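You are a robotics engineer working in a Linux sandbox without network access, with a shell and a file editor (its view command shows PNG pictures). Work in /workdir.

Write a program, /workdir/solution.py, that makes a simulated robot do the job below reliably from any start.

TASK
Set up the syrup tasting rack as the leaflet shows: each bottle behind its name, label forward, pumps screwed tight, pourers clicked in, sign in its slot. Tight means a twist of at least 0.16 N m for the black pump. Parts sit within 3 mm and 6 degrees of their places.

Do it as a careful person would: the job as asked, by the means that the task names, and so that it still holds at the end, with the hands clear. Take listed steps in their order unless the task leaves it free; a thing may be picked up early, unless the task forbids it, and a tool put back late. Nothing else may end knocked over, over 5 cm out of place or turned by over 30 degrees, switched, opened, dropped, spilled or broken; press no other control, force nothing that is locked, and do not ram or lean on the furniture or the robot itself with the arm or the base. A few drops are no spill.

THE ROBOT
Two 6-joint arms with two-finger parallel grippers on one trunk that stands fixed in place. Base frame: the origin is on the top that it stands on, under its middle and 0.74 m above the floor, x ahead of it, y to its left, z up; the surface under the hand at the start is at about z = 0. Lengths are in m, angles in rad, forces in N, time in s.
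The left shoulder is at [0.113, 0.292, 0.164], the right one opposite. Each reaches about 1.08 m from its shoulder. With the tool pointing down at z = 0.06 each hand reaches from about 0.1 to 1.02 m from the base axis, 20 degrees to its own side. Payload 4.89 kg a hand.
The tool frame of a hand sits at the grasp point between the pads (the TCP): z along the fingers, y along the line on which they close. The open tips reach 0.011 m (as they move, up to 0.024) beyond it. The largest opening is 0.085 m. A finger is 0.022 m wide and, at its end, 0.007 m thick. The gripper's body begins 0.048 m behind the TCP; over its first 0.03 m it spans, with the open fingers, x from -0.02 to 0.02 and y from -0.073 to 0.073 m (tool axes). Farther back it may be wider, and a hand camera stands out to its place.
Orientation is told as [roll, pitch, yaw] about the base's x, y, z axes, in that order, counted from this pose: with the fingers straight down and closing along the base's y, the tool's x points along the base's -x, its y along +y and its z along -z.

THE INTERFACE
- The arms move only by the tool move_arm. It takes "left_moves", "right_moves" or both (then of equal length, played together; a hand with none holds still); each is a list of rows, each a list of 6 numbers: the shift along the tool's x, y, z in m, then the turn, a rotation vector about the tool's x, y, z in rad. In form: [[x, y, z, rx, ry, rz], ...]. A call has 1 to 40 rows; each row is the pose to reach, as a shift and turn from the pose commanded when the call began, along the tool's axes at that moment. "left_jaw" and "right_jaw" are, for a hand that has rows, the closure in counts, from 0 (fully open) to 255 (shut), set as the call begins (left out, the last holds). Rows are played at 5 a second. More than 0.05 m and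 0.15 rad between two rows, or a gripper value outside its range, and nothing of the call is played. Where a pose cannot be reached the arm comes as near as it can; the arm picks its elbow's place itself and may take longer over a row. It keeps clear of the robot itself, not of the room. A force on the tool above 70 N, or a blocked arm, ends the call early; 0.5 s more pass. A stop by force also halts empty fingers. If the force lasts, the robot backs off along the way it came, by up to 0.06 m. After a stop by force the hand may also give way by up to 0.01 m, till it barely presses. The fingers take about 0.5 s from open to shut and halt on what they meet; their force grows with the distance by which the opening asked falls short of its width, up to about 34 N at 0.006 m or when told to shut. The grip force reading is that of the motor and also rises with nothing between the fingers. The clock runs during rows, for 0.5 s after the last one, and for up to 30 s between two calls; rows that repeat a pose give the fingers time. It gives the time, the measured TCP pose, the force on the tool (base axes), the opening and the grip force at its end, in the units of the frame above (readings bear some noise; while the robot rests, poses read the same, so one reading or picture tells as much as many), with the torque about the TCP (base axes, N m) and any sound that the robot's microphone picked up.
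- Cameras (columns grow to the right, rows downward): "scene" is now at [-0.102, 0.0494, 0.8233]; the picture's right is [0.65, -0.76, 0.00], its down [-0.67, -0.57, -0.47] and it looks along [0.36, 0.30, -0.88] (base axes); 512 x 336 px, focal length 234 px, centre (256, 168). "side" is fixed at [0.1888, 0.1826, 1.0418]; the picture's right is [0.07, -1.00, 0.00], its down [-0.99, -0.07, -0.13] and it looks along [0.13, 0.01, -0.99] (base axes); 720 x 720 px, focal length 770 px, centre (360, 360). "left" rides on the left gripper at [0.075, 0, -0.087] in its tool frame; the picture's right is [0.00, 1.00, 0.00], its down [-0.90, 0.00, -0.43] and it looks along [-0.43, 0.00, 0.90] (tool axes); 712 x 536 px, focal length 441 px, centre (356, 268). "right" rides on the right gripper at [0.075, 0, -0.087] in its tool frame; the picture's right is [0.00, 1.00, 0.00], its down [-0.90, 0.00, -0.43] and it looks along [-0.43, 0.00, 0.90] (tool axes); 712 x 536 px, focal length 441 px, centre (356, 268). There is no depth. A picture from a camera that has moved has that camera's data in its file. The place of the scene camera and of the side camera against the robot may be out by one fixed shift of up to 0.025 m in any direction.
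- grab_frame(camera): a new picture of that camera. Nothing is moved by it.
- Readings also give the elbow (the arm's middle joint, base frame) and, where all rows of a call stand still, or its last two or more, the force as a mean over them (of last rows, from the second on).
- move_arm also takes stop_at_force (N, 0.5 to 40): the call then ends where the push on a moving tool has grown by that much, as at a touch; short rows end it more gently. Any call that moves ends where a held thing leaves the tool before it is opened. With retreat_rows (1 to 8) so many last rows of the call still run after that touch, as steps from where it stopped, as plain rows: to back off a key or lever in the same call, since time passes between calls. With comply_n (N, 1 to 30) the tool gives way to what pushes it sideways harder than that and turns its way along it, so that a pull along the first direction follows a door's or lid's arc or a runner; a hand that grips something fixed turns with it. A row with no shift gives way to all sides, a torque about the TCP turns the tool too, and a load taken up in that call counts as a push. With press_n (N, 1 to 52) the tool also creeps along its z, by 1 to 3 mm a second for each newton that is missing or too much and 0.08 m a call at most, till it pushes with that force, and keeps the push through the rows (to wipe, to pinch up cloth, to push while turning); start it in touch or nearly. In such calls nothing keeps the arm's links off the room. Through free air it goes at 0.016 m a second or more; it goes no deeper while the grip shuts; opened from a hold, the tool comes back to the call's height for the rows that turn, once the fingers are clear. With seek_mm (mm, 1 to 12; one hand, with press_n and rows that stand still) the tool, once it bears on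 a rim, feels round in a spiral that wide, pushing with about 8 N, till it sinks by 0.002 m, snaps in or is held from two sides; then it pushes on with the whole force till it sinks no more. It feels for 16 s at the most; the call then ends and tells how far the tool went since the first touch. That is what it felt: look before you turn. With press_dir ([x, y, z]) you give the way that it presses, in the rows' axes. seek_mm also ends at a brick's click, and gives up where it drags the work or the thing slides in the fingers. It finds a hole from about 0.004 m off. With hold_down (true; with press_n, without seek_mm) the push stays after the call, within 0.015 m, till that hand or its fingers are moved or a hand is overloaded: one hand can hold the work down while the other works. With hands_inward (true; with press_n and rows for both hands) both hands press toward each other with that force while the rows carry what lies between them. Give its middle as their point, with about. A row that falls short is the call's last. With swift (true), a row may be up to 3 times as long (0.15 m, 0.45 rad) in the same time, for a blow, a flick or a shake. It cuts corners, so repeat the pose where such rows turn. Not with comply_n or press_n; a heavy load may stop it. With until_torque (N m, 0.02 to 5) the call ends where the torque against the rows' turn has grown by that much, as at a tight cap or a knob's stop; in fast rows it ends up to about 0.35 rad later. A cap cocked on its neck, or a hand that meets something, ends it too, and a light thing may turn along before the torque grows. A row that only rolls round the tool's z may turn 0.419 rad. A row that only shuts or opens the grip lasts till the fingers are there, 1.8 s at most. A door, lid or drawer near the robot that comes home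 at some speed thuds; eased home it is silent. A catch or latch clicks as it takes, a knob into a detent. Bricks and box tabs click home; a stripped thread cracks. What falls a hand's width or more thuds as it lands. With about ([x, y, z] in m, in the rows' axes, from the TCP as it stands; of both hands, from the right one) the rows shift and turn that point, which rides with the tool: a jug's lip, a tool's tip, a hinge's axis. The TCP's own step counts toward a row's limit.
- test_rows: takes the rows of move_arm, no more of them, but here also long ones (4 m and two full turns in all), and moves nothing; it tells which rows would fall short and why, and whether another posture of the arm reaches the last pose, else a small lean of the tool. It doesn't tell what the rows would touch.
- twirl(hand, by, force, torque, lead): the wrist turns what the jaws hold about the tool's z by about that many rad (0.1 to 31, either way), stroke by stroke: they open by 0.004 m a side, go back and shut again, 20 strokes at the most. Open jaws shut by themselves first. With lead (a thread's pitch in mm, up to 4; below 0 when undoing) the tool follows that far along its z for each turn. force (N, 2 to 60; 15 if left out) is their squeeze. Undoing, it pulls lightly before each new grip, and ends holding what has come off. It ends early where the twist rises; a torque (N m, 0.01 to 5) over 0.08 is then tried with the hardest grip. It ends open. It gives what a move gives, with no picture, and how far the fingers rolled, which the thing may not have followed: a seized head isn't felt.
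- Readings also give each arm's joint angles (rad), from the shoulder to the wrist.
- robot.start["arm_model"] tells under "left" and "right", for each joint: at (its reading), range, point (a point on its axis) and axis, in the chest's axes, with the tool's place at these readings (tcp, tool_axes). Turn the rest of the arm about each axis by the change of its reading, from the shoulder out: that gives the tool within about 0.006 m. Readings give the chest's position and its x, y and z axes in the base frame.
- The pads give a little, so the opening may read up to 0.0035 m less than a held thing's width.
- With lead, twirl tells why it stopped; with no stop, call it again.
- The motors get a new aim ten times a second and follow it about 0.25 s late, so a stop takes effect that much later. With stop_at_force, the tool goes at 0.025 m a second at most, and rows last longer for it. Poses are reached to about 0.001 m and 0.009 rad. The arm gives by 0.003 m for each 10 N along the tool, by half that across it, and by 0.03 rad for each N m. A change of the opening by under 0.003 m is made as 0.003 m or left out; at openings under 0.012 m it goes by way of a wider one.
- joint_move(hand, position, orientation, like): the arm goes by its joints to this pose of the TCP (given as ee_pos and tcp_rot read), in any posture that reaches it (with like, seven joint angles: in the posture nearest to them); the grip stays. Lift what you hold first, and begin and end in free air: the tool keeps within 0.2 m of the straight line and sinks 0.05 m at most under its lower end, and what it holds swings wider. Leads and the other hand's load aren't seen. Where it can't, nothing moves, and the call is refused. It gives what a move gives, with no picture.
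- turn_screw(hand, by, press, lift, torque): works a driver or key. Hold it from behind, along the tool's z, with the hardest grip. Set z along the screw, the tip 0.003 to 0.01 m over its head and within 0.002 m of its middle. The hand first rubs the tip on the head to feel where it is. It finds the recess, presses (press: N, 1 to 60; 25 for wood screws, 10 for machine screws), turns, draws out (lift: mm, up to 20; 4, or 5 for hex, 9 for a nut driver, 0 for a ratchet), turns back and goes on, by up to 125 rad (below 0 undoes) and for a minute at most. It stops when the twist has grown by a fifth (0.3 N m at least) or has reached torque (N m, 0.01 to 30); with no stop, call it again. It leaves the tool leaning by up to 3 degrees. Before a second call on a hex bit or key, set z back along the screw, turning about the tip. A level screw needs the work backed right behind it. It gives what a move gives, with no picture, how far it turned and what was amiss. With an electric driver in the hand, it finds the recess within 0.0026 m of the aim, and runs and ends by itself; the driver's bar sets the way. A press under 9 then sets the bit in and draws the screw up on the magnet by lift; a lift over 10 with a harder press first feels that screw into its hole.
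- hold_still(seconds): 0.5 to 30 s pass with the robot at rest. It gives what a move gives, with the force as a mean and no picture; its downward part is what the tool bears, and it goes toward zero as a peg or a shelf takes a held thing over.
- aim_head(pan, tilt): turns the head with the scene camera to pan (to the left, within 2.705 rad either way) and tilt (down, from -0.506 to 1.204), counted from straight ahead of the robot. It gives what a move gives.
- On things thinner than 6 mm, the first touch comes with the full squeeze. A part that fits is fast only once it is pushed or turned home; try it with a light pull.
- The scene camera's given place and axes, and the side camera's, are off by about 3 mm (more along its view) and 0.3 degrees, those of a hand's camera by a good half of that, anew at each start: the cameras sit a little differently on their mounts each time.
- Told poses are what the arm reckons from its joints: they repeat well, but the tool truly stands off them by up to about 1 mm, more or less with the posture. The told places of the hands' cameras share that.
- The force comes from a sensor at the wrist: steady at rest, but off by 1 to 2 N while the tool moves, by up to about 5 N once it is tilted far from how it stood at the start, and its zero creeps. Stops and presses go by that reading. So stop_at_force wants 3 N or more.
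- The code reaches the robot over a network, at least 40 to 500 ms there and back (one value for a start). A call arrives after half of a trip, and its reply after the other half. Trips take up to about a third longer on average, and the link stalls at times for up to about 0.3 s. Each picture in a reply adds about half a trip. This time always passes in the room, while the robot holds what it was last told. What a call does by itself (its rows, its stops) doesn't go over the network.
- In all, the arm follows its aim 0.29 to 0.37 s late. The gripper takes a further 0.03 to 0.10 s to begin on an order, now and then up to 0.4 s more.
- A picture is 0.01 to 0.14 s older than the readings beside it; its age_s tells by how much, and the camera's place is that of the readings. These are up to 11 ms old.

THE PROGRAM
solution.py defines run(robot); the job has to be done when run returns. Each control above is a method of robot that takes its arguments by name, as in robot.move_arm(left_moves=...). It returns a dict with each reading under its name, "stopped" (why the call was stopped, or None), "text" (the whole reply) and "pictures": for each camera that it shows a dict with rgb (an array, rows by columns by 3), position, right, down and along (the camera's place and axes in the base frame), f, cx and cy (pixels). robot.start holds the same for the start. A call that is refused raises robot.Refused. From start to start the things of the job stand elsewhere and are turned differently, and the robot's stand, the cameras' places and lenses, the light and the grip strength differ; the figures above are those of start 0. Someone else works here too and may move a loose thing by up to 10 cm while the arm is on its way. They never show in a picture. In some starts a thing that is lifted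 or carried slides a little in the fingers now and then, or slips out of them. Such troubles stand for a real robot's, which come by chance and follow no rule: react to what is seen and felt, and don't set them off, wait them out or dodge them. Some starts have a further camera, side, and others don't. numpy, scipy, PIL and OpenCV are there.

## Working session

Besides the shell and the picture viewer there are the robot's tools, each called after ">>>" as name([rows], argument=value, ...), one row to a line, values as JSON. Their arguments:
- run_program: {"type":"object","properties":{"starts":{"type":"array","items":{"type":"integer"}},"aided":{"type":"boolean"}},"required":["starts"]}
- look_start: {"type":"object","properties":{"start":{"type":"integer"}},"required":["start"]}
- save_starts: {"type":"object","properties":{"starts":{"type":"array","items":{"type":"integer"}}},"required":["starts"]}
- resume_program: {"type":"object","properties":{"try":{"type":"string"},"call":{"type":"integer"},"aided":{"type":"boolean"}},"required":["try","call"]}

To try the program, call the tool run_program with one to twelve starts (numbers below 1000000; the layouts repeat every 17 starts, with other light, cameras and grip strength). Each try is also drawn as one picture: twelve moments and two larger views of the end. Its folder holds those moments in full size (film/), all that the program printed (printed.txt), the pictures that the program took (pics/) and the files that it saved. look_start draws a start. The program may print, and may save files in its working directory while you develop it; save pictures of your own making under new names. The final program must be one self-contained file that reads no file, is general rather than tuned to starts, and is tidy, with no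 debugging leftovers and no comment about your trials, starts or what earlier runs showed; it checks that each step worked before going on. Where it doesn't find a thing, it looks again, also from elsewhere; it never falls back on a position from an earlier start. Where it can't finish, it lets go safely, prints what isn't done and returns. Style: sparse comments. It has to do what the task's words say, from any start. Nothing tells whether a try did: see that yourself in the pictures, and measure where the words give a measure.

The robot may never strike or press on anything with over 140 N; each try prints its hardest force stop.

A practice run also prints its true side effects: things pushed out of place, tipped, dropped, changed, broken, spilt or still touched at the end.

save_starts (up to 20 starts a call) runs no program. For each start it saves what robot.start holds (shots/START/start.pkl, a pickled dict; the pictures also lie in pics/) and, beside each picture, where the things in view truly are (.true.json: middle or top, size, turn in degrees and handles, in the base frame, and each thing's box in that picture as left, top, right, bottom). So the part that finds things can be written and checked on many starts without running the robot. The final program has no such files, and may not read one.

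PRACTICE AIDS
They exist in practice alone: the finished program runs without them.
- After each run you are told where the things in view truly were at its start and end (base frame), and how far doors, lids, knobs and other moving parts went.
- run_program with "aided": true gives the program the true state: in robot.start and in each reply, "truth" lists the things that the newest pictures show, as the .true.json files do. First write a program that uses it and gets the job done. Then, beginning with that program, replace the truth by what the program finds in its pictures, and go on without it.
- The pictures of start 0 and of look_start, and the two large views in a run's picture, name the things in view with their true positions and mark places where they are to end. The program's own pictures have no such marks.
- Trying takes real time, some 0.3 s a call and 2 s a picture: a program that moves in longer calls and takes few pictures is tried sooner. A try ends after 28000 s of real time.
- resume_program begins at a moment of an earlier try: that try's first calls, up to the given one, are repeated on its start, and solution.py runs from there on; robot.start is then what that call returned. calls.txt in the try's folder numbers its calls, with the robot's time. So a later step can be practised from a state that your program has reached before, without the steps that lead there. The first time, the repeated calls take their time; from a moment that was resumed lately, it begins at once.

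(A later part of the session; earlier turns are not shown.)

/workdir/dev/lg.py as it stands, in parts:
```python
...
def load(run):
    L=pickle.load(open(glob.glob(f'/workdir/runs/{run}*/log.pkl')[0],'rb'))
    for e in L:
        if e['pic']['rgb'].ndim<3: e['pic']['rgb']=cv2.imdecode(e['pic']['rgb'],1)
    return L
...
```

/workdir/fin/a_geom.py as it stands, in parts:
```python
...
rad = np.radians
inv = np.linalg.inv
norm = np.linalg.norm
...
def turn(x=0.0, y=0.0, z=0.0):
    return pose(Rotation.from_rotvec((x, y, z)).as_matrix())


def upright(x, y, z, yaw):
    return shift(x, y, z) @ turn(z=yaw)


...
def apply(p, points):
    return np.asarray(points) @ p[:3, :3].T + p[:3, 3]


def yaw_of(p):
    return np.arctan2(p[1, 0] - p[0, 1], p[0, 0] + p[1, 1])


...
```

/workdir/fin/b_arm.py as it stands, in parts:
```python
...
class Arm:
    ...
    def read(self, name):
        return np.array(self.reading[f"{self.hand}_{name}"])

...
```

```bash
cd /workdir && cat dev/fall.py dev/fall2.py dev/fz.py
```

```text
exec(open('dev/fz.py').read())
from scipy import ndimage
TABLE = np.stack(np.meshgrid(np.arange(-0.1, 0.8, CELL), np.arange(-0.4, 0.65, CELL)), -1)
def is_dark(limit):
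    def test(rgb):
        _, saturation, level = hue_saturation_level(rgb)
        return (level < limit) & (saturation < 0.25)
    return test
LEVELS = np.arange(0.0025, 0.125, 0.005)
TUMBLES = [turn(z=rad(yaw)) @ turn(y=rad(tilt)) @ turn(z=rad(roll))
           for tilt in (90, 60, 30, 0) for yaw in range(0, 360, 20 if tilt else 360) for roll in range(0, 360, 45)]
def tumbled(views, size, test, columns):
    """Poses in which a box of this size best fills the blobs that pass the test, likeliest first."""
    votes = np.stack([chart(views, z, test) for z in LEVELS], -1)
    step, corner, size = np.array([CELL, CELL, 0.005]), np.r_[TABLE[0, 0], LEVELS[0]], np.array(size)
    votes = votes.transpose(1, 0, 2)
    rng = np.random.default_rng(0)
    points = rng.uniform(-0.5, 0.5, (2000, 3)) * (size + 0.02)
    body, shell = rng.uniform(-0.5, 0.5, (60, 3)) * size, points[(abs(points) > size / 2 + 0.002).any(1)][:90]
    peaks = ndimage.gaussian_filter(votes, max(size.min() / 4, 0.002) / step)
    columns = list(columns)
    for _ in range(3):
        for column in columns:
            peaks[(norm(TABLE - column[:2], axis=2) < column[3] + 0.008).T] = -9
        peak = corner + step * np.unravel_index(np.argmax(peaks), peaks.shape)
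        places = peak + rng.uniform(-0.4, 0.4, (300, 3)) * size.max()
        found = []
        for p in TUMBLES:
            cells = ((places[:, None] + apply(p, np.r_[body, shell]) - corner) / step).round().astype(int)
            values = votes[tuple(np.moveaxis(np.clip(cells, 0, np.array(votes.shape) - 1), 2, 0))]
            score = values[:, :60].mean(1) - values[:, 60:].mean(1)
            found.append((score.max(), shift(*places[np.argmax(score)]) @ p))
        found.sort(key=lambda item: -item[0])
        yield peak,found
        columns.append((*peak, size.max() / 2))
def spec(part):
    if part.kind is BOTTLE:
        c=tint(rad(SYRUPS[part.name][0]))
        return (0.045,0.045,0.064),0.037,coloured(*SYRUPS[part.name]),np.vstack([prism(rectangle(0.0453,0.0453,0.0042),0.005,0.0687,c,0.004),prism(circle(.024),.094,.112,(-1,0,0),0.002,ends=(0,1))])
    if part.kind is PUMP: return (.032,.032,.04),.018,is_dark(.42),np.vstack([PUMP.shape,prism(circle(.021),.03,.041,DARK,ends=(0,0))])
    if part.kind is POURER: return (.018,.018,.018),-.009,is_dark(.42),np.vstack([POURER.shape,prism(circle(.0185),-.018,-.001,DARK,0.002,ends=(1,0))])
    return (.064,.004,.11),.055,is_dark(.55),SIGN.shape
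def cases():
    for r in [os.path.basename(d) for d in sorted(glob.glob('runs/025_*'))]+['023_start114','023_start115']:
        L=load(r);L=[e for e in L if e['part']=='dropped'] if r[:3]=='025' else L[-13:-7]
        T=truth_all(L);views=[V(e,e['mount']) for e in L];sc=Scene()
        for h,n in zip(HOLDERS,('rack','pump stand','block','rest')):
            if tp(T,n): sc.holders[h]=tp(T,n)[0]
        odd=[]
        for t in T['truth']:
            c=[p for p in sc.parts if tname(p) in t['name'] and p.pose is None and p not in [o[0] for o in odd]]
            if not c: continue
            if t['tilt']>2 or ('bottle' in t['name'] and t['centre'][2]>.07): odd.append((c[0],t))
            else: c[0].pose=truth_pose(t)
        yield r,views,sc,odd,L
OFF={BOTTLE:(0,0,.056),PUMP:(0,-.014,-.0195),POURER:(0,-.0015,.02),SIGN:(0,0,.055)}
exec(open('dev/fall.py').read())
CUBE=[pose(m) for m in Rotation.create_group("O").as_matrix()]
LEVELS = np.arange(0.0025, 0.11, 0.005)
def blobs(views, size, test, columns, near):
    votes = np.stack([chart(views, z, test).T for z in LEVELS], -1)
    step, corner, size = np.array([CELL, CELL, 0.005]), np.r_[TABLE[0, 0], LEVELS[0]], np.array(size)
    rng = np.random.default_rng(0)
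    points = rng.uniform(-0.5, 0.5, (2000, 3)) * (size + 0.02)
    body, shell = rng.uniform(-0.5, 0.5, (60, 3)) * size, points[(abs(points) > size / 2 + 0.002).any(1)][:90]
    blur = max(size.min() / 3, 0.002)
    peaks = (ndimage.gaussian_filter(votes, blur / step) - ndimage.gaussian_filter(votes, (3 * blur + 0.005) / CELL * np.array([1, 1, 0.15]))
             - norm(TABLE - near[:2, 3], axis=2).T[..., None])
    columns = list(columns)
    for _ in range(4):
        for column in columns:
            peaks[(norm(TABLE - column[:2], axis=2) < column[3] + 0.008).T] = -9
        peak = corner + step * np.unravel_index(np.argmax(peaks), peaks.shape)
        places = peak + rng.uniform(-0.4, 0.4, (600, 3)) * size.max()
        found = []
        for p in TUMBLES:
            cells = ((places[:, None] + apply(p, np.r_[body, shell]) - corner) / step).round().astype(int)
            values = votes[tuple(np.moveaxis(np.clip(cells, 0, np.array(votes.shape) - 1), 2, 0))]
            score = values[:, :60].mean(1) - values[:, 60:].mean(1)
            found.append((score.max(), shift(*places[np.argmax(score)]) @ p))
        found.sort(key=lambda item: -item[0])
        yield peak,found
        columns.append((*peak, size.max() / 3))
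exec(open('/workdir/dev/lg.py').read().replace("exec(open('/workdir/src/a_geom.py').read()+open('/workdir/src/b_arm.py').read()+open('/workdir/src/c_parts.py').read())","exec(''.join(open(f).read() for f in sorted(glob.glob('/workdir/fin/[a-z]_*.py'))))"))
_s=open('/workdir/dev/vz.py').read();import time
exec(_s[_s.index('def V('):])
_s=open('/workdir/dev/surv.py').read()
exec(_s[_s.index('SR='):_s.index('def shape_of')]);exec(_s[_s.index('def tnear'):])
FLAVOURS=tuple(SYRUPS)
def tname(part): return {BOTTLE:part.name,PUMP:'black pump',POURER:'steel pourer',SIGN:'tasting sign'}[part.kind]
def perr(part,P,T):
    c=tp(T,tname(part))
    if P is None or not c: return None
    return e3(P,min(c,key=lambda Q:norm(Q[:3,3]-P[:3,3])))
```

```bash
cd /workdir && cat dev/wrap.py dev/evs.sh dev/x_drop.py dev/sub.py; ls runs
```

```text
# ======== dev only
import pickle,sys,traceback,time as _time
def truth_pose(t):
    n=t['name'];c=t['centre'];P=upright(*c,rad(t['yaw']))
    if 'bottle' in n: return P@shift(z=-0.056)
    if n=='black pump': return P@shift(0,0.014,0.0195)
    if n=='steel pourer': return P@shift(0,0.0015,-0.020)
    if n=='tasting sign': return P@shift(z=-0.055)
    return at_height(P,0)
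LOG=[];EV=[];JOB=[None]
np.set_printoptions(precision=1,suppress=True,linewidth=170)
def ev(*a):
    EV.append('%6.1f '%JOB[0].arm.reading['time']+' '.join(str(x) for x in a))
class Spy:
    def __init__(s,r): s.r=r;s.n=0
    def __getattr__(s,k):
        v=getattr(s.r,k)
        if not callable(v) or k=='Refused': return v
        def f(**kw):
            s.n+=1;o=v(**kw)
            if k=='grab_frame': s.last=o
            elif JOB[0] is not None:
                h=[l for l in o['text'].splitlines() if l.startswith('heard')]
                if h or o.get('stopped'): ev('   call',s.n,k,(o.get('stopped') or '')[:70],h,np.array(o['right_ee_pos'])*1000,o['right_contact_force'])
            return o
        return f
_look=Job.look
def look(s):
    v=_look(s);g=s.robot.last;pic=dict(g['pictures']['right']);pic['rgb']=cv2.imencode('.png',pic['rgb'])[1]
    tag=sys._getframe(1).f_code.co_name;tag=sys._getframe(2).f_code.co_name if tag=='w' else tag
    LOG.append(dict(tag=tag,cam='right',pic=pic,tool=v.tool,opening=float(s.arm.read('opening')),truth=g.get('truth',[]),part=CUR[0],held=s.held and s.held.name,grip=s.grip,mount=s.scene.mount,call=s.robot.n,
        poses={p.name:p.pose for p in s.scene.parts},holders={h.name:p for h,p in s.scene.holders.items()}))
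    return v
Job.look=look;CUR=[None]
def terr(part):
    n={BOTTLE:part.name,PUMP:'black pump',POURER:'steel pourer',SIGN:'tasting sign'}[part.kind]
    c=[t for t in LOG[-1]['truth'] if n in t['name']]
    if not c or part.pose is None: return None
    t=min(c,key=lambda t:norm(truth_pose(t)[:3,3]-part.pose[:3,3]));d=as_row(inv(truth_pose(t))@part.pose);return np.r_[d[:3]*1000,np.degrees(d[5]),t['tilt']]
def mm(r): return np.r_[r[:3]*1000,np.degrees(r[3:])]
def spy(cls,name,after):
    f=getattr(cls,name)
    def w(s,*a,**k):
        try: r=f(s,*a,**k)
        except Trouble as e: ev(name,'raised',e);raise
        after(s,r,*a);return r
    setattr(cls,name,w)
_do=Job.do
def do(s,part): CUR[0]=part.name;ev('==',part.name,'call',s.robot.n);_do(s,part)
Job.do=do
_init=Job.__init__
def init(s,r): _init(s,r);JOB[0]=s
Job.__init__=init
spy(Scene,'update',lambda s,r,*a:ev('update',r,len(s.holders),'mount',mm(as_row(s.mount)),[p.name for p in s.parts if p.pose is None],'pic',len(LOG)-1))
spy(Scene,'recheck',lambda s,r,p,v:ev('recheck',r,terr(p),'pic',len(LOG)-1))
spy(Job,'check_hold',lambda s,r,v:ev('hold',mm(as_row(inv(r)@s.grip)),terr(s.held),'pic',len(LOG)-1))
_mh=Scene.move_holder
def mh(s,h,p):
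    if h is RACK and h in s.holders and JOB[0]: ev('rack',mm(as_row(inv(s.holders[h])@p))[[0,1,5]])
    _mh(s,h,p)
Scene.move_holder=mh
spy(Job,'lower',lambda s,r,g,*a:ev('lower',r,mm(as_row(inv(g)@s.held.pose))))
spy(Job,'inspect',lambda s,r,p:ev('inspect',mm(r[1])[[0,1,2,5]]))
spy(Job,'screw',lambda s,r,p:ev('screwed'))
_run=run
def run(robot):
    try: _run(Spy(robot))
    except Exception: traceback.print_exc(file=sys.stdout)
    finally:
        pickle.dump(LOG,open('log.pkl','wb'));open('events.txt','w').write('\n'.join(EV)+'\n')
        if JOB[0]: print('t',JOB[0].arm.reading['time'],'calls',JOB[0].robot.n,'pics',len(LOG),'failed lowers',sum('lower False' in e for e in EV))
#!/bin/sh
# evs.sh run from_regex lines
grep -v "^ *[0-9.]* rack" /workdir/runs/$1*/events.txt | sed -e 's/move_arm stopped in row/row/; s/(right hand): //; s/the force on the tool changed by as mu[ch]*/force/; s/; the commanded[^[]*/ /; s/\[\] //' | sed -n "/$2/,\$p" | head -${3:-40} | cut -c1-170

def work(s):
    s.survey();P=s.scene.parts
    rng=np.random.default_rng(int(P[0].pose[0,3]*1e7)%100000)
    near=sorted(P[:5],key=lambda p:norm(p.pose[:2,3]-BASE[:2]))[:3]
    for part in [P[10],P[8],P[9],P[5],P[6]]+[near[i] for i in rng.permutation(3)[:2]]:
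        try:
            s.take(part);h=s.carry_height();a=s.arm
            if rng.random()<.65:
                a.rise(a.aim[2,3]+rng.uniform(.3,1)*(h-a.aim[2,3]))
            else:
                g=s.scene.seat(part)[:3,3];f=rng.uniform(.1,.7)
                a.rise(h);a.line(shift(*((g-a.aim[:3,3])*f)[:2])@a.aim)
            ev('drop',part.name,a.aim[:3,3]*1000);a.jaws(part.kind.opening);s.held=None;a.rise(.3)
        except Trouble as t:
            print(part.name,t);s.held=None;s.arm.jaws(.06);s.arm.rise(.3)
    Scene.update=lambda *a:True
    CUR[0]='dropped';s.survey()
Job.work=work
def sub(f,a,b):
    f='/workdir/'+f;s=open(f).read();assert s.count(a)==1,(f,a,s.count(a));open(f,'w').write(s.replace(a,b))
002_start1
003_start12
004_start12
005_start12
006_start12
007_start12
008_start12
009_start12
010_start4
011_start0
011_start1
011_start2
011_start3
011_start4
011_start5
012_start23
012_start24
012_start25
012_start26
012_start27
012_start28
012_start29
012_start30
012_start31
012_start32
012_start33
013_start12
014_start34
014_start38
014_start40
014_start41
014_start43
014_start47
015_start55
015_start60
015_start62
015_start64
016_start101
016_start102
016_start103
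016_start104
016_start105
016_start106
016_start107
016_start108
016_start109
016_start110
016_start55
016_start64
017_start107
018_start107
019_start107
020_start107
021_start107
022_start111
022_start112
023_start113
023_start114
023_start115
023_start116
023_start117
023_start118
023_start119
023_start120
024_start116
025_start121
025_start122
025_start123
025_start124
025_start125
025_start126
025_start127
025_start128
```

View /workdir/start0/pics/000_side.png

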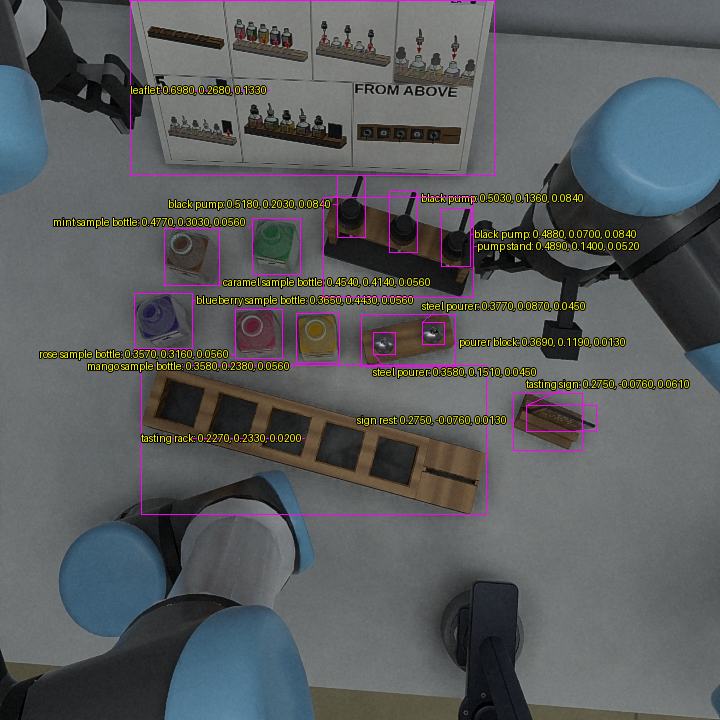

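```bash
cd /workdir && cat dev/lg.py | head -40; sed -n '/def V(/,$p' dev/vz.py; ls runs/023_start114 runs/023_start114/film; cat dev/tp.py; cat dev/tile.py
```

```text
import cv2,pickle,numpy as np,glob,os,sys
def load(run):
    L=pickle.load(open(glob.glob(f'/workdir/runs/{run}*/log.pkl')[0],'rb'))
    for e in L:
        if e['pic']['rgb'].ndim<3: e['pic']['rgb']=cv2.imdecode(e['pic']['rgb'],1)
    return L
def hcat(ims):
    H=max(i.shape[0] for i in ims);return np.hstack([np.pad(i,((0,H-i.shape[0]),(0,4),(0,0))) for i in ims])
def vcat(ims):
    W=max(i.shape[1] for i in ims);return np.vstack([np.pad(i,((0,4),(0,W-i.shape[1]),(0,0))) for i in ims])
def sheet(ims,cols,out='/workdir/v/a.png',scale=1,gamma=1):
    ims=[np.ascontiguousarray(i[...,::-1]) for i in ims]
    if scale!=1: ims=[cv2.resize(i,None,fx=scale,fy=scale,interpolation=cv2.INTER_AREA if scale<1 else cv2.INTER_CUBIC) for i in ims]
    im=vcat([hcat(ims[i:i+cols]) for i in range(0,len(ims),cols)])
    cv2.imwrite(out,(255*(im/255.)**gamma).astype(np.uint8))
exec(open('/workdir/src/a_geom.py').read()+open('/workdir/src/b_arm.py').read()+open('/workdir/src/c_parts.py').read())
def truth_pose(t):
    n=t['name'];c=t['centre'];P=upright(*c,rad(t['yaw']))
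    if 'bottle' in n: return P@shift(z=-0.056)
    if n=='black pump': return P@shift(0,0.014,0.0195)
    if n=='steel pourer': return P@shift(0,0.0015,-0.020)
    if n=='tasting sign': return P@shift(z=-0.055)
    if n=='pump stand': return at_height(P,0)@turn(z=np.pi/2)
    return at_height(P,0)
def tp(e,name): return [truth_pose(t) for t in e['truth'] if name in t['name']]
def proj(p,X):
    d=np.asarray(X)-p['position'];z=d@p['along']
    return np.stack([p['cx']+p['f']*(d@p['right'])/z,p['cy']+p['f']*(d@p['down'])/z],-1)-0.5
RUNS=[os.path.basename(d) for d in sorted(glob.glob('/workdir/runs/01[3-6]_*'))]
def loadtag(run,tags,cam='right'):
    L=[e for e in pickle.load(open(glob.glob(f'/workdir/runs/{run}*/log.pkl')[0],'rb')) if e['tag'] in tags and e['cam']==cam]
    for e in L: e['pic']['rgb']=cv2.imdecode(e['pic']['rgb'],1)
    return L
def V(e,mount=np.eye(4)): return View(e['pic'],e['tool'],e['opening'],mount)
def draw(view,shape,p,columns=(),zoom=2,box=None,col=(0,255,255),im=None):
    if im is None: im=cv2.resize(np.clip(view.image[...,:3]*170,0,255).astype(np.uint8),None,fx=zoom,fy=zoom,interpolation=cv2.INTER_CUBIC)
    s=moved(p,shape);tc=view.camera[:3,3]-s[:,:3]
    l,r=((s[:,k:k+3]*tc).sum(1)>0 for k in(6,9));s=s[l!=r];s=s[~view.hidden(s[:,:3],columns)]
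    uv=view.project(s[:,:3]);ok=view.sample(uv[None])[1][0] if len(uv) else []
    for u in uv[ok]:
        x,y=((u+.5)*zoom-.5).round().astype(int);im[max(y-zoom//3,0):y+1,max(x-zoom//3,0):x+1]=col
    if box is not None:
        c=((view.project(p[:3,3]+(0,0,box[2]))+.5)*zoom).astype(int);im=np.pad(im,((2000,2000),(2000,2000),(0,0)))[c[1]+2000-box[1]*zoom:c[1]+2000+box[1]*zoom,c[0]+2000-box[0]*zoom:c[0]+2000+box[0]*zoom].copy()
    return im
def err(P,T):
    d=as_row(inv(T)@P);return np.r_[d[:3]*1000,np.degrees(d[3:])]
np.set_printoptions(precision=1,suppress=True,linewidth=170)
def ortho(view,P,z,x0,x1,y0,y1,res,grid=True):
    X,Y=np.meshgrid(np.arange(x0,x1,res),np.arange(y1,y0,-res))
    rgb,ok=view.sample(view.project(apply(P,np.dstack([X,Y,0*X+z]))))
    im=np.clip(255*(rgb*0.7*(0.6+0.4*ok[...,None]))**0.7,0,255).astype(np.uint8)
    if grid:
        for x in np.arange(np.ceil(x0*100),x1*100):
            for y in np.arange(np.ceil(y0*100),y1*100):
                i,j=round((y1-y/100)/res),round((x/100-x0)/res);im[i:i+2,j:j+2]=(255,0,0) if x and y else (0,0,255)
    return im
runs/023_start114:
calls.txt
events.txt
film
film.png
log.pkl
pics
printed.txt
solution.py

runs/023_start114/film:
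00_0s.png
01_19s.png
02_55s.png
03_74s.png
04_92s.png
05_118s.png
06_141s.png
07_177s.png
08_213s.png
09_253s.png
10_315s.png
11_365s.png

def truth_pose(t):
    n=t['name'];c=t['centre'];P=upright(*c,rad(t['yaw']))
    if 'bottle' in n: return P@shift(z=-0.056)
    if n=='black pump': return P@shift(0,0.014,0.0195)
    if n=='steel pourer': return P@shift(0,0.0015,-0.020)
    if n=='tasting sign': return P@shift(z=-0.055)
    return at_height(P,0)
import sys
from PIL import Image, ImageDraw
def tile(out,files,cols=2,w=None):
    ims=[Image.open(f).convert('RGB') for f in files]
    if w: ims=[i.resize((w,int(i.height*w/i.width)),Image.LANCZOS) for i in ims]
    W=max(i.width for i in ims);H=max(i.height for i in ims)
    rows=(len(ims)+cols-1)//cols
    S=Image.new('RGB',(W*cols,H*rows))
    for k,i in enumerate(ims):
        ImageDraw.Draw(i).text((3,3),files[k].split('/')[-1],fill=(255,255,0))
        S.paste(i,((k%cols)*W,(k//cols)*H))
    S.save(out)
if __name__=='__main__':
    tile(sys.argv[1],sys.argv[4:],int(sys.argv[2]),int(sys.argv[3]) or None)
```

```bash
cd /workdir && cat > dev/moves.py <<'EOF'
exec(open('dev/fz.py').read())
# things that changed place between two pictures without having been the held part
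for d in sorted(glob.glob('runs/01[3-6]_*')+glob.glob('runs/02[235]_*')):
    try: L=pickle.load(open(d+'/log.pkl','rb'))
    except Exception: continue
    last={};out=[]
    for i,e in enumerate(L):
        for t in e['truth']:
            n=t['name']
            if n in('black pump','steel pourer'): continue
            c=np.array(t['centre'])
            if n in last and abs(c[2]-last[n][0][2])<.002 and norm(c-last[n][0])>.006 and t['tilt']<2 and abs(c[2]-.066)>.002:
                out.append('%s %d>%d %dmm %ddeg [%s/%s]'%(n.split()[0]+n.split()[1][:4],last[n][1],i,norm(c-last[n][0])*1000,(t['yaw']-last[n][2]+180)%360-180,e.get('part'),e['tag']))
            last[n]=(c,i,t['yaw'])
    if out: print(d[5:],out[:5])
EOF
python dev/moves.py; grep -h "inspect" runs/02[23]*/events.txt | wc -l
```

```text
014_start41 ['tastingrack 31>32 34mm -2deg [blueberry/hover]']
015_start55 ['pourerbloc 7>8 10mm 4deg [mango/lost]']
016_start101 ['blueberrysamp 23>24 242mm 0deg [blueberry/relayed]']
016_start102 ['blueberrysamp 19>20 204mm 1deg [blueberry/relayed]', 'caramelsamp 27>28 200mm 0deg [caramel/relayed]']
016_start108 ['blueberrysamp 27>28 234mm 1deg [blueberry/relayed]']
016_start110 ['blueberrysamp 27>28 250mm 0deg [blueberry/relayed]']
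016_start64 ['blueberrysamp 23>24 261mm 0deg [blueberry/relayed]']
023_start113 ['blueberrysamp 24>25 250mm 1deg [blueberry/take]', 'tastingsign 128>129 7mm 0deg [sign/survey]']
023_start115 ['blueberrysamp 23>24 261mm 0deg [blueberry/take]']
023_start118 ['blueberrysamp 23>24 242mm 0deg [blueberry/take]']
023_start119 ['blueberrysamp 27>28 207mm 0deg [blueberry/take]', 'caramelsamp 33>34 200mm -1deg [caramel/take]']
025_start122 ['mangosamp 20>21 27mm -21deg [dropped/survey]']
025_start126 ['rosesamp 17>18 7mm -3deg [None/take]']
025_start128 ['pourerbloc 17>18 19mm -10deg [None/take]']
138
```

```bash
cd /workdir && for r in runs/022* runs/023*; do echo -n "${r:9} "; awk '/==/{if(l)printf "%s | ", l; l=""; n=$3 $4} /inspect \[/{ if(n ~ /pump|pourer|sign/){ s=$0; sub(/.*inspect/,"",s); gsub(/ +/," ",s); l=s}} END{print l}' $r/events.txt; done; cat > dev/first.py <<'EOF'
exec(open('dev/fz.py').read())
import json
for d in sorted(glob.glob('runs/02[235]_*')+glob.glob('runs/016_*')):
    n=int(d.split('start')[1])%17
    L=pickle.load(open(d+'/log.pkl','rb'))
    S={}
    for f in glob.glob(f'shots/{n}/pics/*.true.json')+glob.glob(f'shots/{n}/*.true.json'):
        j=json.load(open(f))
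        for t in (j if isinstance(j,list) else j.get('things',j.get('truth',[]))): S[t['name']]=t
    F={}
    for e in L[:7][::-1]:
        for t in e['truth']: F[t['name']]=t
    rack=lambda D:upright(*D['tasting rack']['centre'],rad(D['tasting rack']['yaw']))
    if 'tasting rack' not in S or 'tasting rack' not in F: print(d,'?');continue
    o=[(k,int(1000*norm(apply(inv(rack(S)),S[k]['centre'])-apply(inv(rack(F)),F[k]['centre'])))) for k in F if k in S and k not in('black pump','steel pourer')]
    o=[x for x in o if x[1]>3]
    if o: print(d[5:],o[:4])
EOF
python dev/first.py
```

```text
start111  [ 0.2 0.6 -7.8 -0.2] |  [ 0.2 1.1 -6.8 -0.2] |  [ 0.3 0.8 -7.6 -0.1] |  [-0.5 0. 0.8 0.4] |  [ 0.1 -0.7 -1.4 -2.7] |  [ 0.3 -0.5 -0.2 0.2]
start112  [ 0.5 1.5 -7.1 -0.3] |  [ 0.3 1.7 -6.2 -0.1] |  [ 0.2 1.3 -6.4 -1.1] |  [-0.7 -0.4 0.2 -0.8] |  [ 0.3 -0.5 -0.8 1.1] |  [-1.1 0.6 -0.6 -1.1]
start113  [-0.4 0.9 -7.1 -0.4] |  [-0.4 1.3 -6.9 0.1] |  [ 1.8 5.8 -16. 92.3] |  [-0.8 -0.3 -0.5 -0.4] |  [ -2.3 4.2 -6.5 160.5] |  [-0.7 -0.8 -0.4 1.4]
start114 
start115 
start116  [-0.1 1.1 -7.3 -1.2] |  [ 0.3 1.4 -6.9 0.6] |  [ 0.5 1.3 -6.6 -0.1] |  [ 0.2 -0. 0.4 0.5] |  [-0.4 -0.3 -0.4 -1.6] |  [ 0.2 -0.4 -0.5 0.1]
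start117  [-0.8 1.1 -7.2 -0.7] |  [-0.3 0.5 -7.5 -0.3] |  [ 0.4 1.3 -7.2 -0. ] |  [ 0. -0. -0.2 2. ] |  [-0.8 0. -0.2 -0.1] |  [-0.8 -0.2 -0.4 1.9]
start118  [ 0.3 1.1 -7. -0.1] |  [-0. 0.8 -6.8 -1.3] |  [ 0.3 1.3 -7.1 -0.2] |  [-0.1 -0.2 -0.7 -0.4] |  [-0.3 -0.3 0.2 -0. ] |  [-0.5 -0.2 -0.8 1.6]
start119  [ 0.5 1. -7.3 0.1] |  [ 0.2 1.2 -6.6 -1. ] |  [-0.2 0.8 -6.7 -0.4] |  [ -3.4 3.7 -19.2 -136.9] |  [-0.3 -0.4 0.1 -0.1] |  [-0.2 -0.3 -0.1 1.6]
start120  [ 0.2 1.1 -7.4 -0.8] |  [ 0.4 1.3 -6.9 0. ] |  [ 0.3 1.2 -7.5 -0.6] |  [-1. 0.6 -0. 0.2] |  [-0.5 -0.8 -0.4 0.7] |  [-0.5 -0.5 -0.6 0.8]
```

```bash
cd /workdir && tail -5 runs/023_start114/printed.txt | cut -c1-300; tail -3 runs/025_start122/printed.txt | cut -c1-400; grep -il "spil" runs/*/printed.txt runs/*/calls.txt; sed -n 100,104p runs/023_start114/calls.txt | cut -c1-200; python - <<'EOF'
import pickle,numpy as np
F=pickle.load(open('/workdir/cache/fallen.pkl','rb'))
for k,v in (F.items() if isinstance(F,dict) else enumerate(F)):
    P=v if isinstance(v,np.ndarray) else v[0]
    print(k,np.round(P[:3,3],3),'axis',np.round(P[:3,2],2),'x',np.round(P[:3,0],2))
EOF
```

```text
           ~~~~~~~~~~~~^^
Refused: -1 is not a number from 0 to 255
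t 364.4 calls 180 pics 40 failed lowers 0
Not done: rose, mint, mango, blueberry, caramel, rose pump, mango pump, caramel pump, mint pourer, blueberry pourer, sign
t 258.1 calls 143 pics 27 failed lowers 0
100 194.5 s move_arm
101 195.9 s hold_still
102 196.3 s grab_frame
103 201.0 s move_arm
104 202.4 s hold_still
('025_start121', (0.21, 0.046, 0.05)) [0.171 0.01  0.037] axis [0.71 0.66 0.24] x [-0.15 -0.19  0.97]
('025_start121', (0.269, -0.024, 0.09)) [ 0.269 -0.023  0.115] axis [ 0.3  -0.46  0.84] x [0.82 0.57 0.02]
('025_start121', (0.237, 0.172, 0.054)) [0.247 0.165 0.039] axis [-0.5   0.4   0.77] x [0.78 0.6  0.19]
('025_start122', (0.383, 0.233, 0.06)) [0.398 0.258 0.013] axis [-0.29 -0.45  0.84] x [-0.45 -0.71 -0.54]
('025_start122', (0.237, 0.05, 0.036)) [0.19  0.019 0.039] axis [ 0.84  0.53 -0.07] x [0.05 0.05 1.  ]
('025_start122', (0.307, 0.144, 0.012)) [0.329 0.138 0.017] axis [ 0.7  -0.72  0.  ] x [ 0.23  0.22 -0.95]
('025_start122', (0.354, 0.166, 0.013)) [0.334 0.166 0.014] axis [ 1.    0.06 -0.01] x [-0.05  0.76 -0.65]
('025_start123', (0.073, 0.238, 0.035)) [0.088 0.232 0.025] axis [-0.8   0.17  0.57] x [-0.58 -0.43 -0.69]
('025_start124', (0.387, 0.27, 0.025)) [0.384 0.215 0.024] axis [0.05 1.   0.01] x [-1.    0.05 -0.06]
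('025_start124', (0.408, 0.067, 0.025)) [0.382 0.115 0.026] axis [ 0.46 -0.89 -0.01] x [-0.89 -0.46  0.01]
('025_start124', (0.398, 0.145, 0.015)) [0.377 0.134 0.018] axis [-0.99  0.14 -0.01] x [-0.02 -0.18 -0.98]
('025_start124', (0.189, 0.134, 0.032)) [0.189 0.122 0.018] axis [-0.12  0.65  0.75] x [-0.83  0.35 -0.43]
('025_start125', (0.232, 0.03, 0.014)) [0.213 0.034 0.013] axis [ 0.97 -0.24  0.  ] x [-0.13 -0.52 -0.84]
('025_start126', (0.453, 0.115, 0.025)) [0.487 0.159 0.026] axis [-0.61 -0.8  -0.02] x [-0.8   0.61  0.01]
('025_start126', (0.101, -0.046, 0.032)) [ 0.054 -0.075  0.032] axis [0.86 0.51 0.  ] x [ 0.01 -0.01 -1.  ]
('025_start126', (0.543, 0.196, 0.013)) [0.52  0.194 0.018] axis [-0.77 -0.64  0.01] x [ 0.25 -0.28  0.93]
('025_start126', (0.289, 0.203, 0.015)) [0.276 0.216 0.012] axis [ 0.7  -0.7   0.09] x [-0.52 -0.42  0.74]
('025_start127', (0.331, 0.35, 0.096)) [0.331 0.351 0.04 ] axis [ 0.01 -0.01  1.  ] x [-0.69  0.72  0.01]
('025_start127', (0.106, -0.046, 0.036)) [0.125 0.005 0.039] axis [-0.35 -0.93 -0.07] x [-0.02 -0.07  1.  ]
('025_start127', (0.479, -0.1, 0.013)) [ 0.456 -0.102  0.017] axis [-0.87  0.5  -0.01] x [-0.17 -0.3  -0.94]
('025_start128', (0.287, 0.241, 0.044)) [0.336 0.22  0.033] axis [-0.9   0.39  0.21] x [ 0.16  0.73 -0.67]
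('025_start128', (0.201, 0.05, 0.05)) [0.161 0.014 0.037] axis [0.72 0.66 0.23] x [-0.19 -0.13  0.97]
('025_start128', (0.236, 0.144, 0.015)) [0.252 0.155 0.014] axis [-0.87 -0.49  0.03] x [-0.22  0.45  0.87]
('025_start128', (0.315, 0.197, 0.015)) [0.335 0.198 0.016] axis [-1.    0.06  0.05] x [ 0.04 -0.25  0.97]
('023_start114', (0.442, 0.484, 0.033)) [0.425 0.431 0.032] axis [0.32 0.95 0.01] x [-0.67  0.24 -0.7 ]
('023_start115', (0.456, 0.019, 0.025)) [0.487 0.064 0.027] axis [-0.57 -0.82 -0.02] x [-0.82  0.57 -0.  ]
```

View /workdir/runs/023_start114/film/11_365s.png

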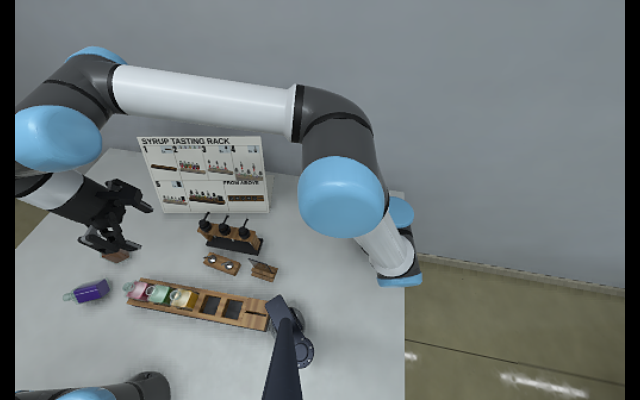

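```bash
cd /workdir && cat > dev/n1.py <<'EOF'
exec(open('dev/fz.py').read())
import json
for n in range(17):
    S=[]
    for f in glob.glob(f'shots/{n}/pics/*.true.json')+glob.glob(f'shots/{n}/*.true.json'):
        j=json.load(open(f));S+=(j if isinstance(j,list) else j.get('things',j.get('truth',[])))
    D={t['name']:t for t in S}
    R=upright(*D['tasting rack']['centre'][:2],0,rad(D['tasting rack']['yaw']))
    if R[0,1]<0: R=R@turn(z=np.pi)
    loc=lambda t:apply(inv(R),t['centre'])*1000
    B=np.array([loc(t) for t in S if 'bottle' in t['name'] or t['name']=='pump stand'])
    l=D.get('leaflet')
    print(n,'rack',np.round(R[:2,3],2),int(np.degrees(yaw_of(R))),'x',B[:,0].min().round(),B[:,0].max().round(),'y',B[:,1].min().round(),B[:,1].max().round(),'leaf',l and (loc(l)[:2].round(),round((l['yaw']-np.degrees(yaw_of(R))+90)%180-90),'gap',round(loc(l)[1]-96-B[:,1].max())))
op={}
for d in sorted(glob.glob('runs/02[23]_*')):
    for e in pickle.load(open(d+'/log.pkl','rb')):
        if e['held']: op.setdefault(e['held'].split()[-1] if e['held'].split()[-1] in('pump','pourer','sign') else 'bottle',[]).append(e['opening']*1000)
for k,v in op.items(): print(k,np.percentile(v,[0,10,50,90,100]))
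EOF
python dev/n1.py; cat dev/hold_set.py | head -30
```

```text
0 rack [0.2 0.2] -101 x -232.0 41.0 y 95.0 275.0 leaf (array([-124.,  456.]), 13, 'gap', 85)
1 rack [0.2 0.3] -135 x -247.0 183.0 y 99.0 263.0 leaf (array([-187.,  437.]), -8, 'gap', 78)
2 rack [0.2 0.2] -136 x -297.0 50.0 y 57.0 307.0 leaf (array([-192.,  453.]), 1, 'gap', 49)
3 rack [0.2 0.3] -132 x -248.0 70.0 y 132.0 286.0 leaf (array([-88., 478.]), -11, 'gap', 96)
4 rack [0.2 0.3] -141 x -247.0 60.0 y 87.0 325.0 leaf (array([-190.,  480.]), 5, 'gap', 59)
5 rack [0.2 0.2] -131 x -232.0 114.0 y 107.0 252.0 leaf (array([-65., 430.]), -5, 'gap', 81)
6 rack [0.2 0.2] -122 x -277.0 158.0 y 165.0 267.0 leaf (array([-33., 485.]), -13, 'gap', 122)
7 rack [0.2 0.3] -130 x -215.0 71.0 y 111.0 256.0 leaf (array([-94., 475.]), -5, 'gap', 122)
8 rack [0.2 0.2] -133 x -322.0 26.0 y 87.0 249.0 leaf (array([-197.,  419.]), 0, 'gap', 75)
9 rack [0.2 0.3] -148 x -249.0 151.0 y 96.0 287.0 leaf (array([-177.,  448.]), 23, 'gap', 64)
10 rack [0.2 0.3] -145 x -239.0 28.0 y 100.0 268.0 leaf (array([-109.,  486.]), 12, 'gap', 122)
11 rack [0.2 0.2] -139 x -326.0 119.0 y 4.0 238.0 leaf (array([-140.,  406.]), 0, 'gap', 72)
12 rack [0.2 0.2] -134 x -357.0 24.0 y 20.0 228.0 leaf (array([-111.,  421.]), 10, 'gap', 97)
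13 rack [0.2 0.3] -130 x -253.0 149.0 y 130.0 271.0 leaf (array([-162.,  498.]), -7, 'gap', 131)
14 rack [0.2 0.3] -144 x -285.0 87.0 y 119.0 300.0 leaf (array([-280.,  413.]), 10, 'gap', 17)
15 rack [0.2 0.2] -144 x -290.0 -51.0 y 96.0 303.0 leaf (array([-243.,  452.]), 8, 'gap', 53)
16 rack [0.2 0.2] -124 x -304.0 116.0 y 156.0 312.0 leaf (array([-32., 497.]), -11, 'gap', 90)
bottle [23.9 23.9 24.  24.1 24.1]
pump [33.2 33.5 33.6 33.7 33.7]
pourer [27.9 27.9 28.1 28.1 28.1]
sign [4.  4.  4.  4.1 4.1]
exec(open('dev/fz.py').read())
S=[]
for d in sorted(glob.glob('runs/02[2-9]_*/log.pkl')+glob.glob('runs/03*/log.pkl')):
    L=pickle.load(open(d,'rb'))
    for i,e in enumerate(L):
        if e['tag']=='insert':
            part=[p for p in Scene().parts if p.name==e['held']][0]
            c=[t for t in e['truth'] if tname(part) in t['name'] and 'block' not in t['name']]
            if not c: continue
            N=e['tool']@inv(e['grip'])
            t=min(c,key=lambda t:norm(truth_pose(t)[:3,3]-N[:3,3]))
            off=(inv(truth_pose(t))@shift(*t['centre']))[:3,3]
            dd=e['tool'][:3,:3].T@(np.array(t['centre'])-apply(N,off))*1000
            dy=np.degrees(wrap(rad(t['yaw'])-yaw_of(N)));tl=np.degrees(np.arccos(N[2,2]))
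            S.append(dict(run=d.split('/')[1],i=i,name=part.name,pic=e['pic'],tool=e['tool'],opening=e['opening'],mount=e['mount'],grip=e['grip'],t=t,off=off,dd=dd,tl=tl))
            if norm(dd)>2.5 or abs(t['tilt']-tl)>1.6 or abs(dy)>3: print(S[-1]['run'],i,part.name,dd,'yaw %.1f'%dy,'tilt',t['tilt'],'nominal %.1f'%tl)
pickle.dump(S,open('cache/holds.pkl','wb'));print(len(S))
for r in RUNS:
    L=pickle.load(open(f'runs/{r}/log.pkl','rb'));g=None
    for e in L:
        if e['cam']!='right' or e['tag'] not in('gripped','over'): continue
        c=[t for t in e['truth'] if e['part'] in t['name']]
        if not c: continue
        t=min(c,key=lambda t:norm(np.array(t['centre'])-e['tool'][:3,3]+(0,0,.03)))
        loc=apply(inv(e['tool']),t['centre'])*1000;y=t['yaw']-np.degrees(yaw_of(e['tool']@DOWN));tl=np.degrees(np.arccos(-e['tool'][2,2]))
        if e['tag']=='gripped': g=(loc,y,tl)
        elif g and g[2]<5:
            dy=(y-g[1]+180)%360-180
            if norm(loc-g[0])>2.5 or abs(t['tilt']-tl)>1.6 or abs(dy)>3: print(r,e['part'],loc-g[0],'yaw %.1f'%dy,'tilt',t['tilt'],'nominal %.1f'%tl)
```

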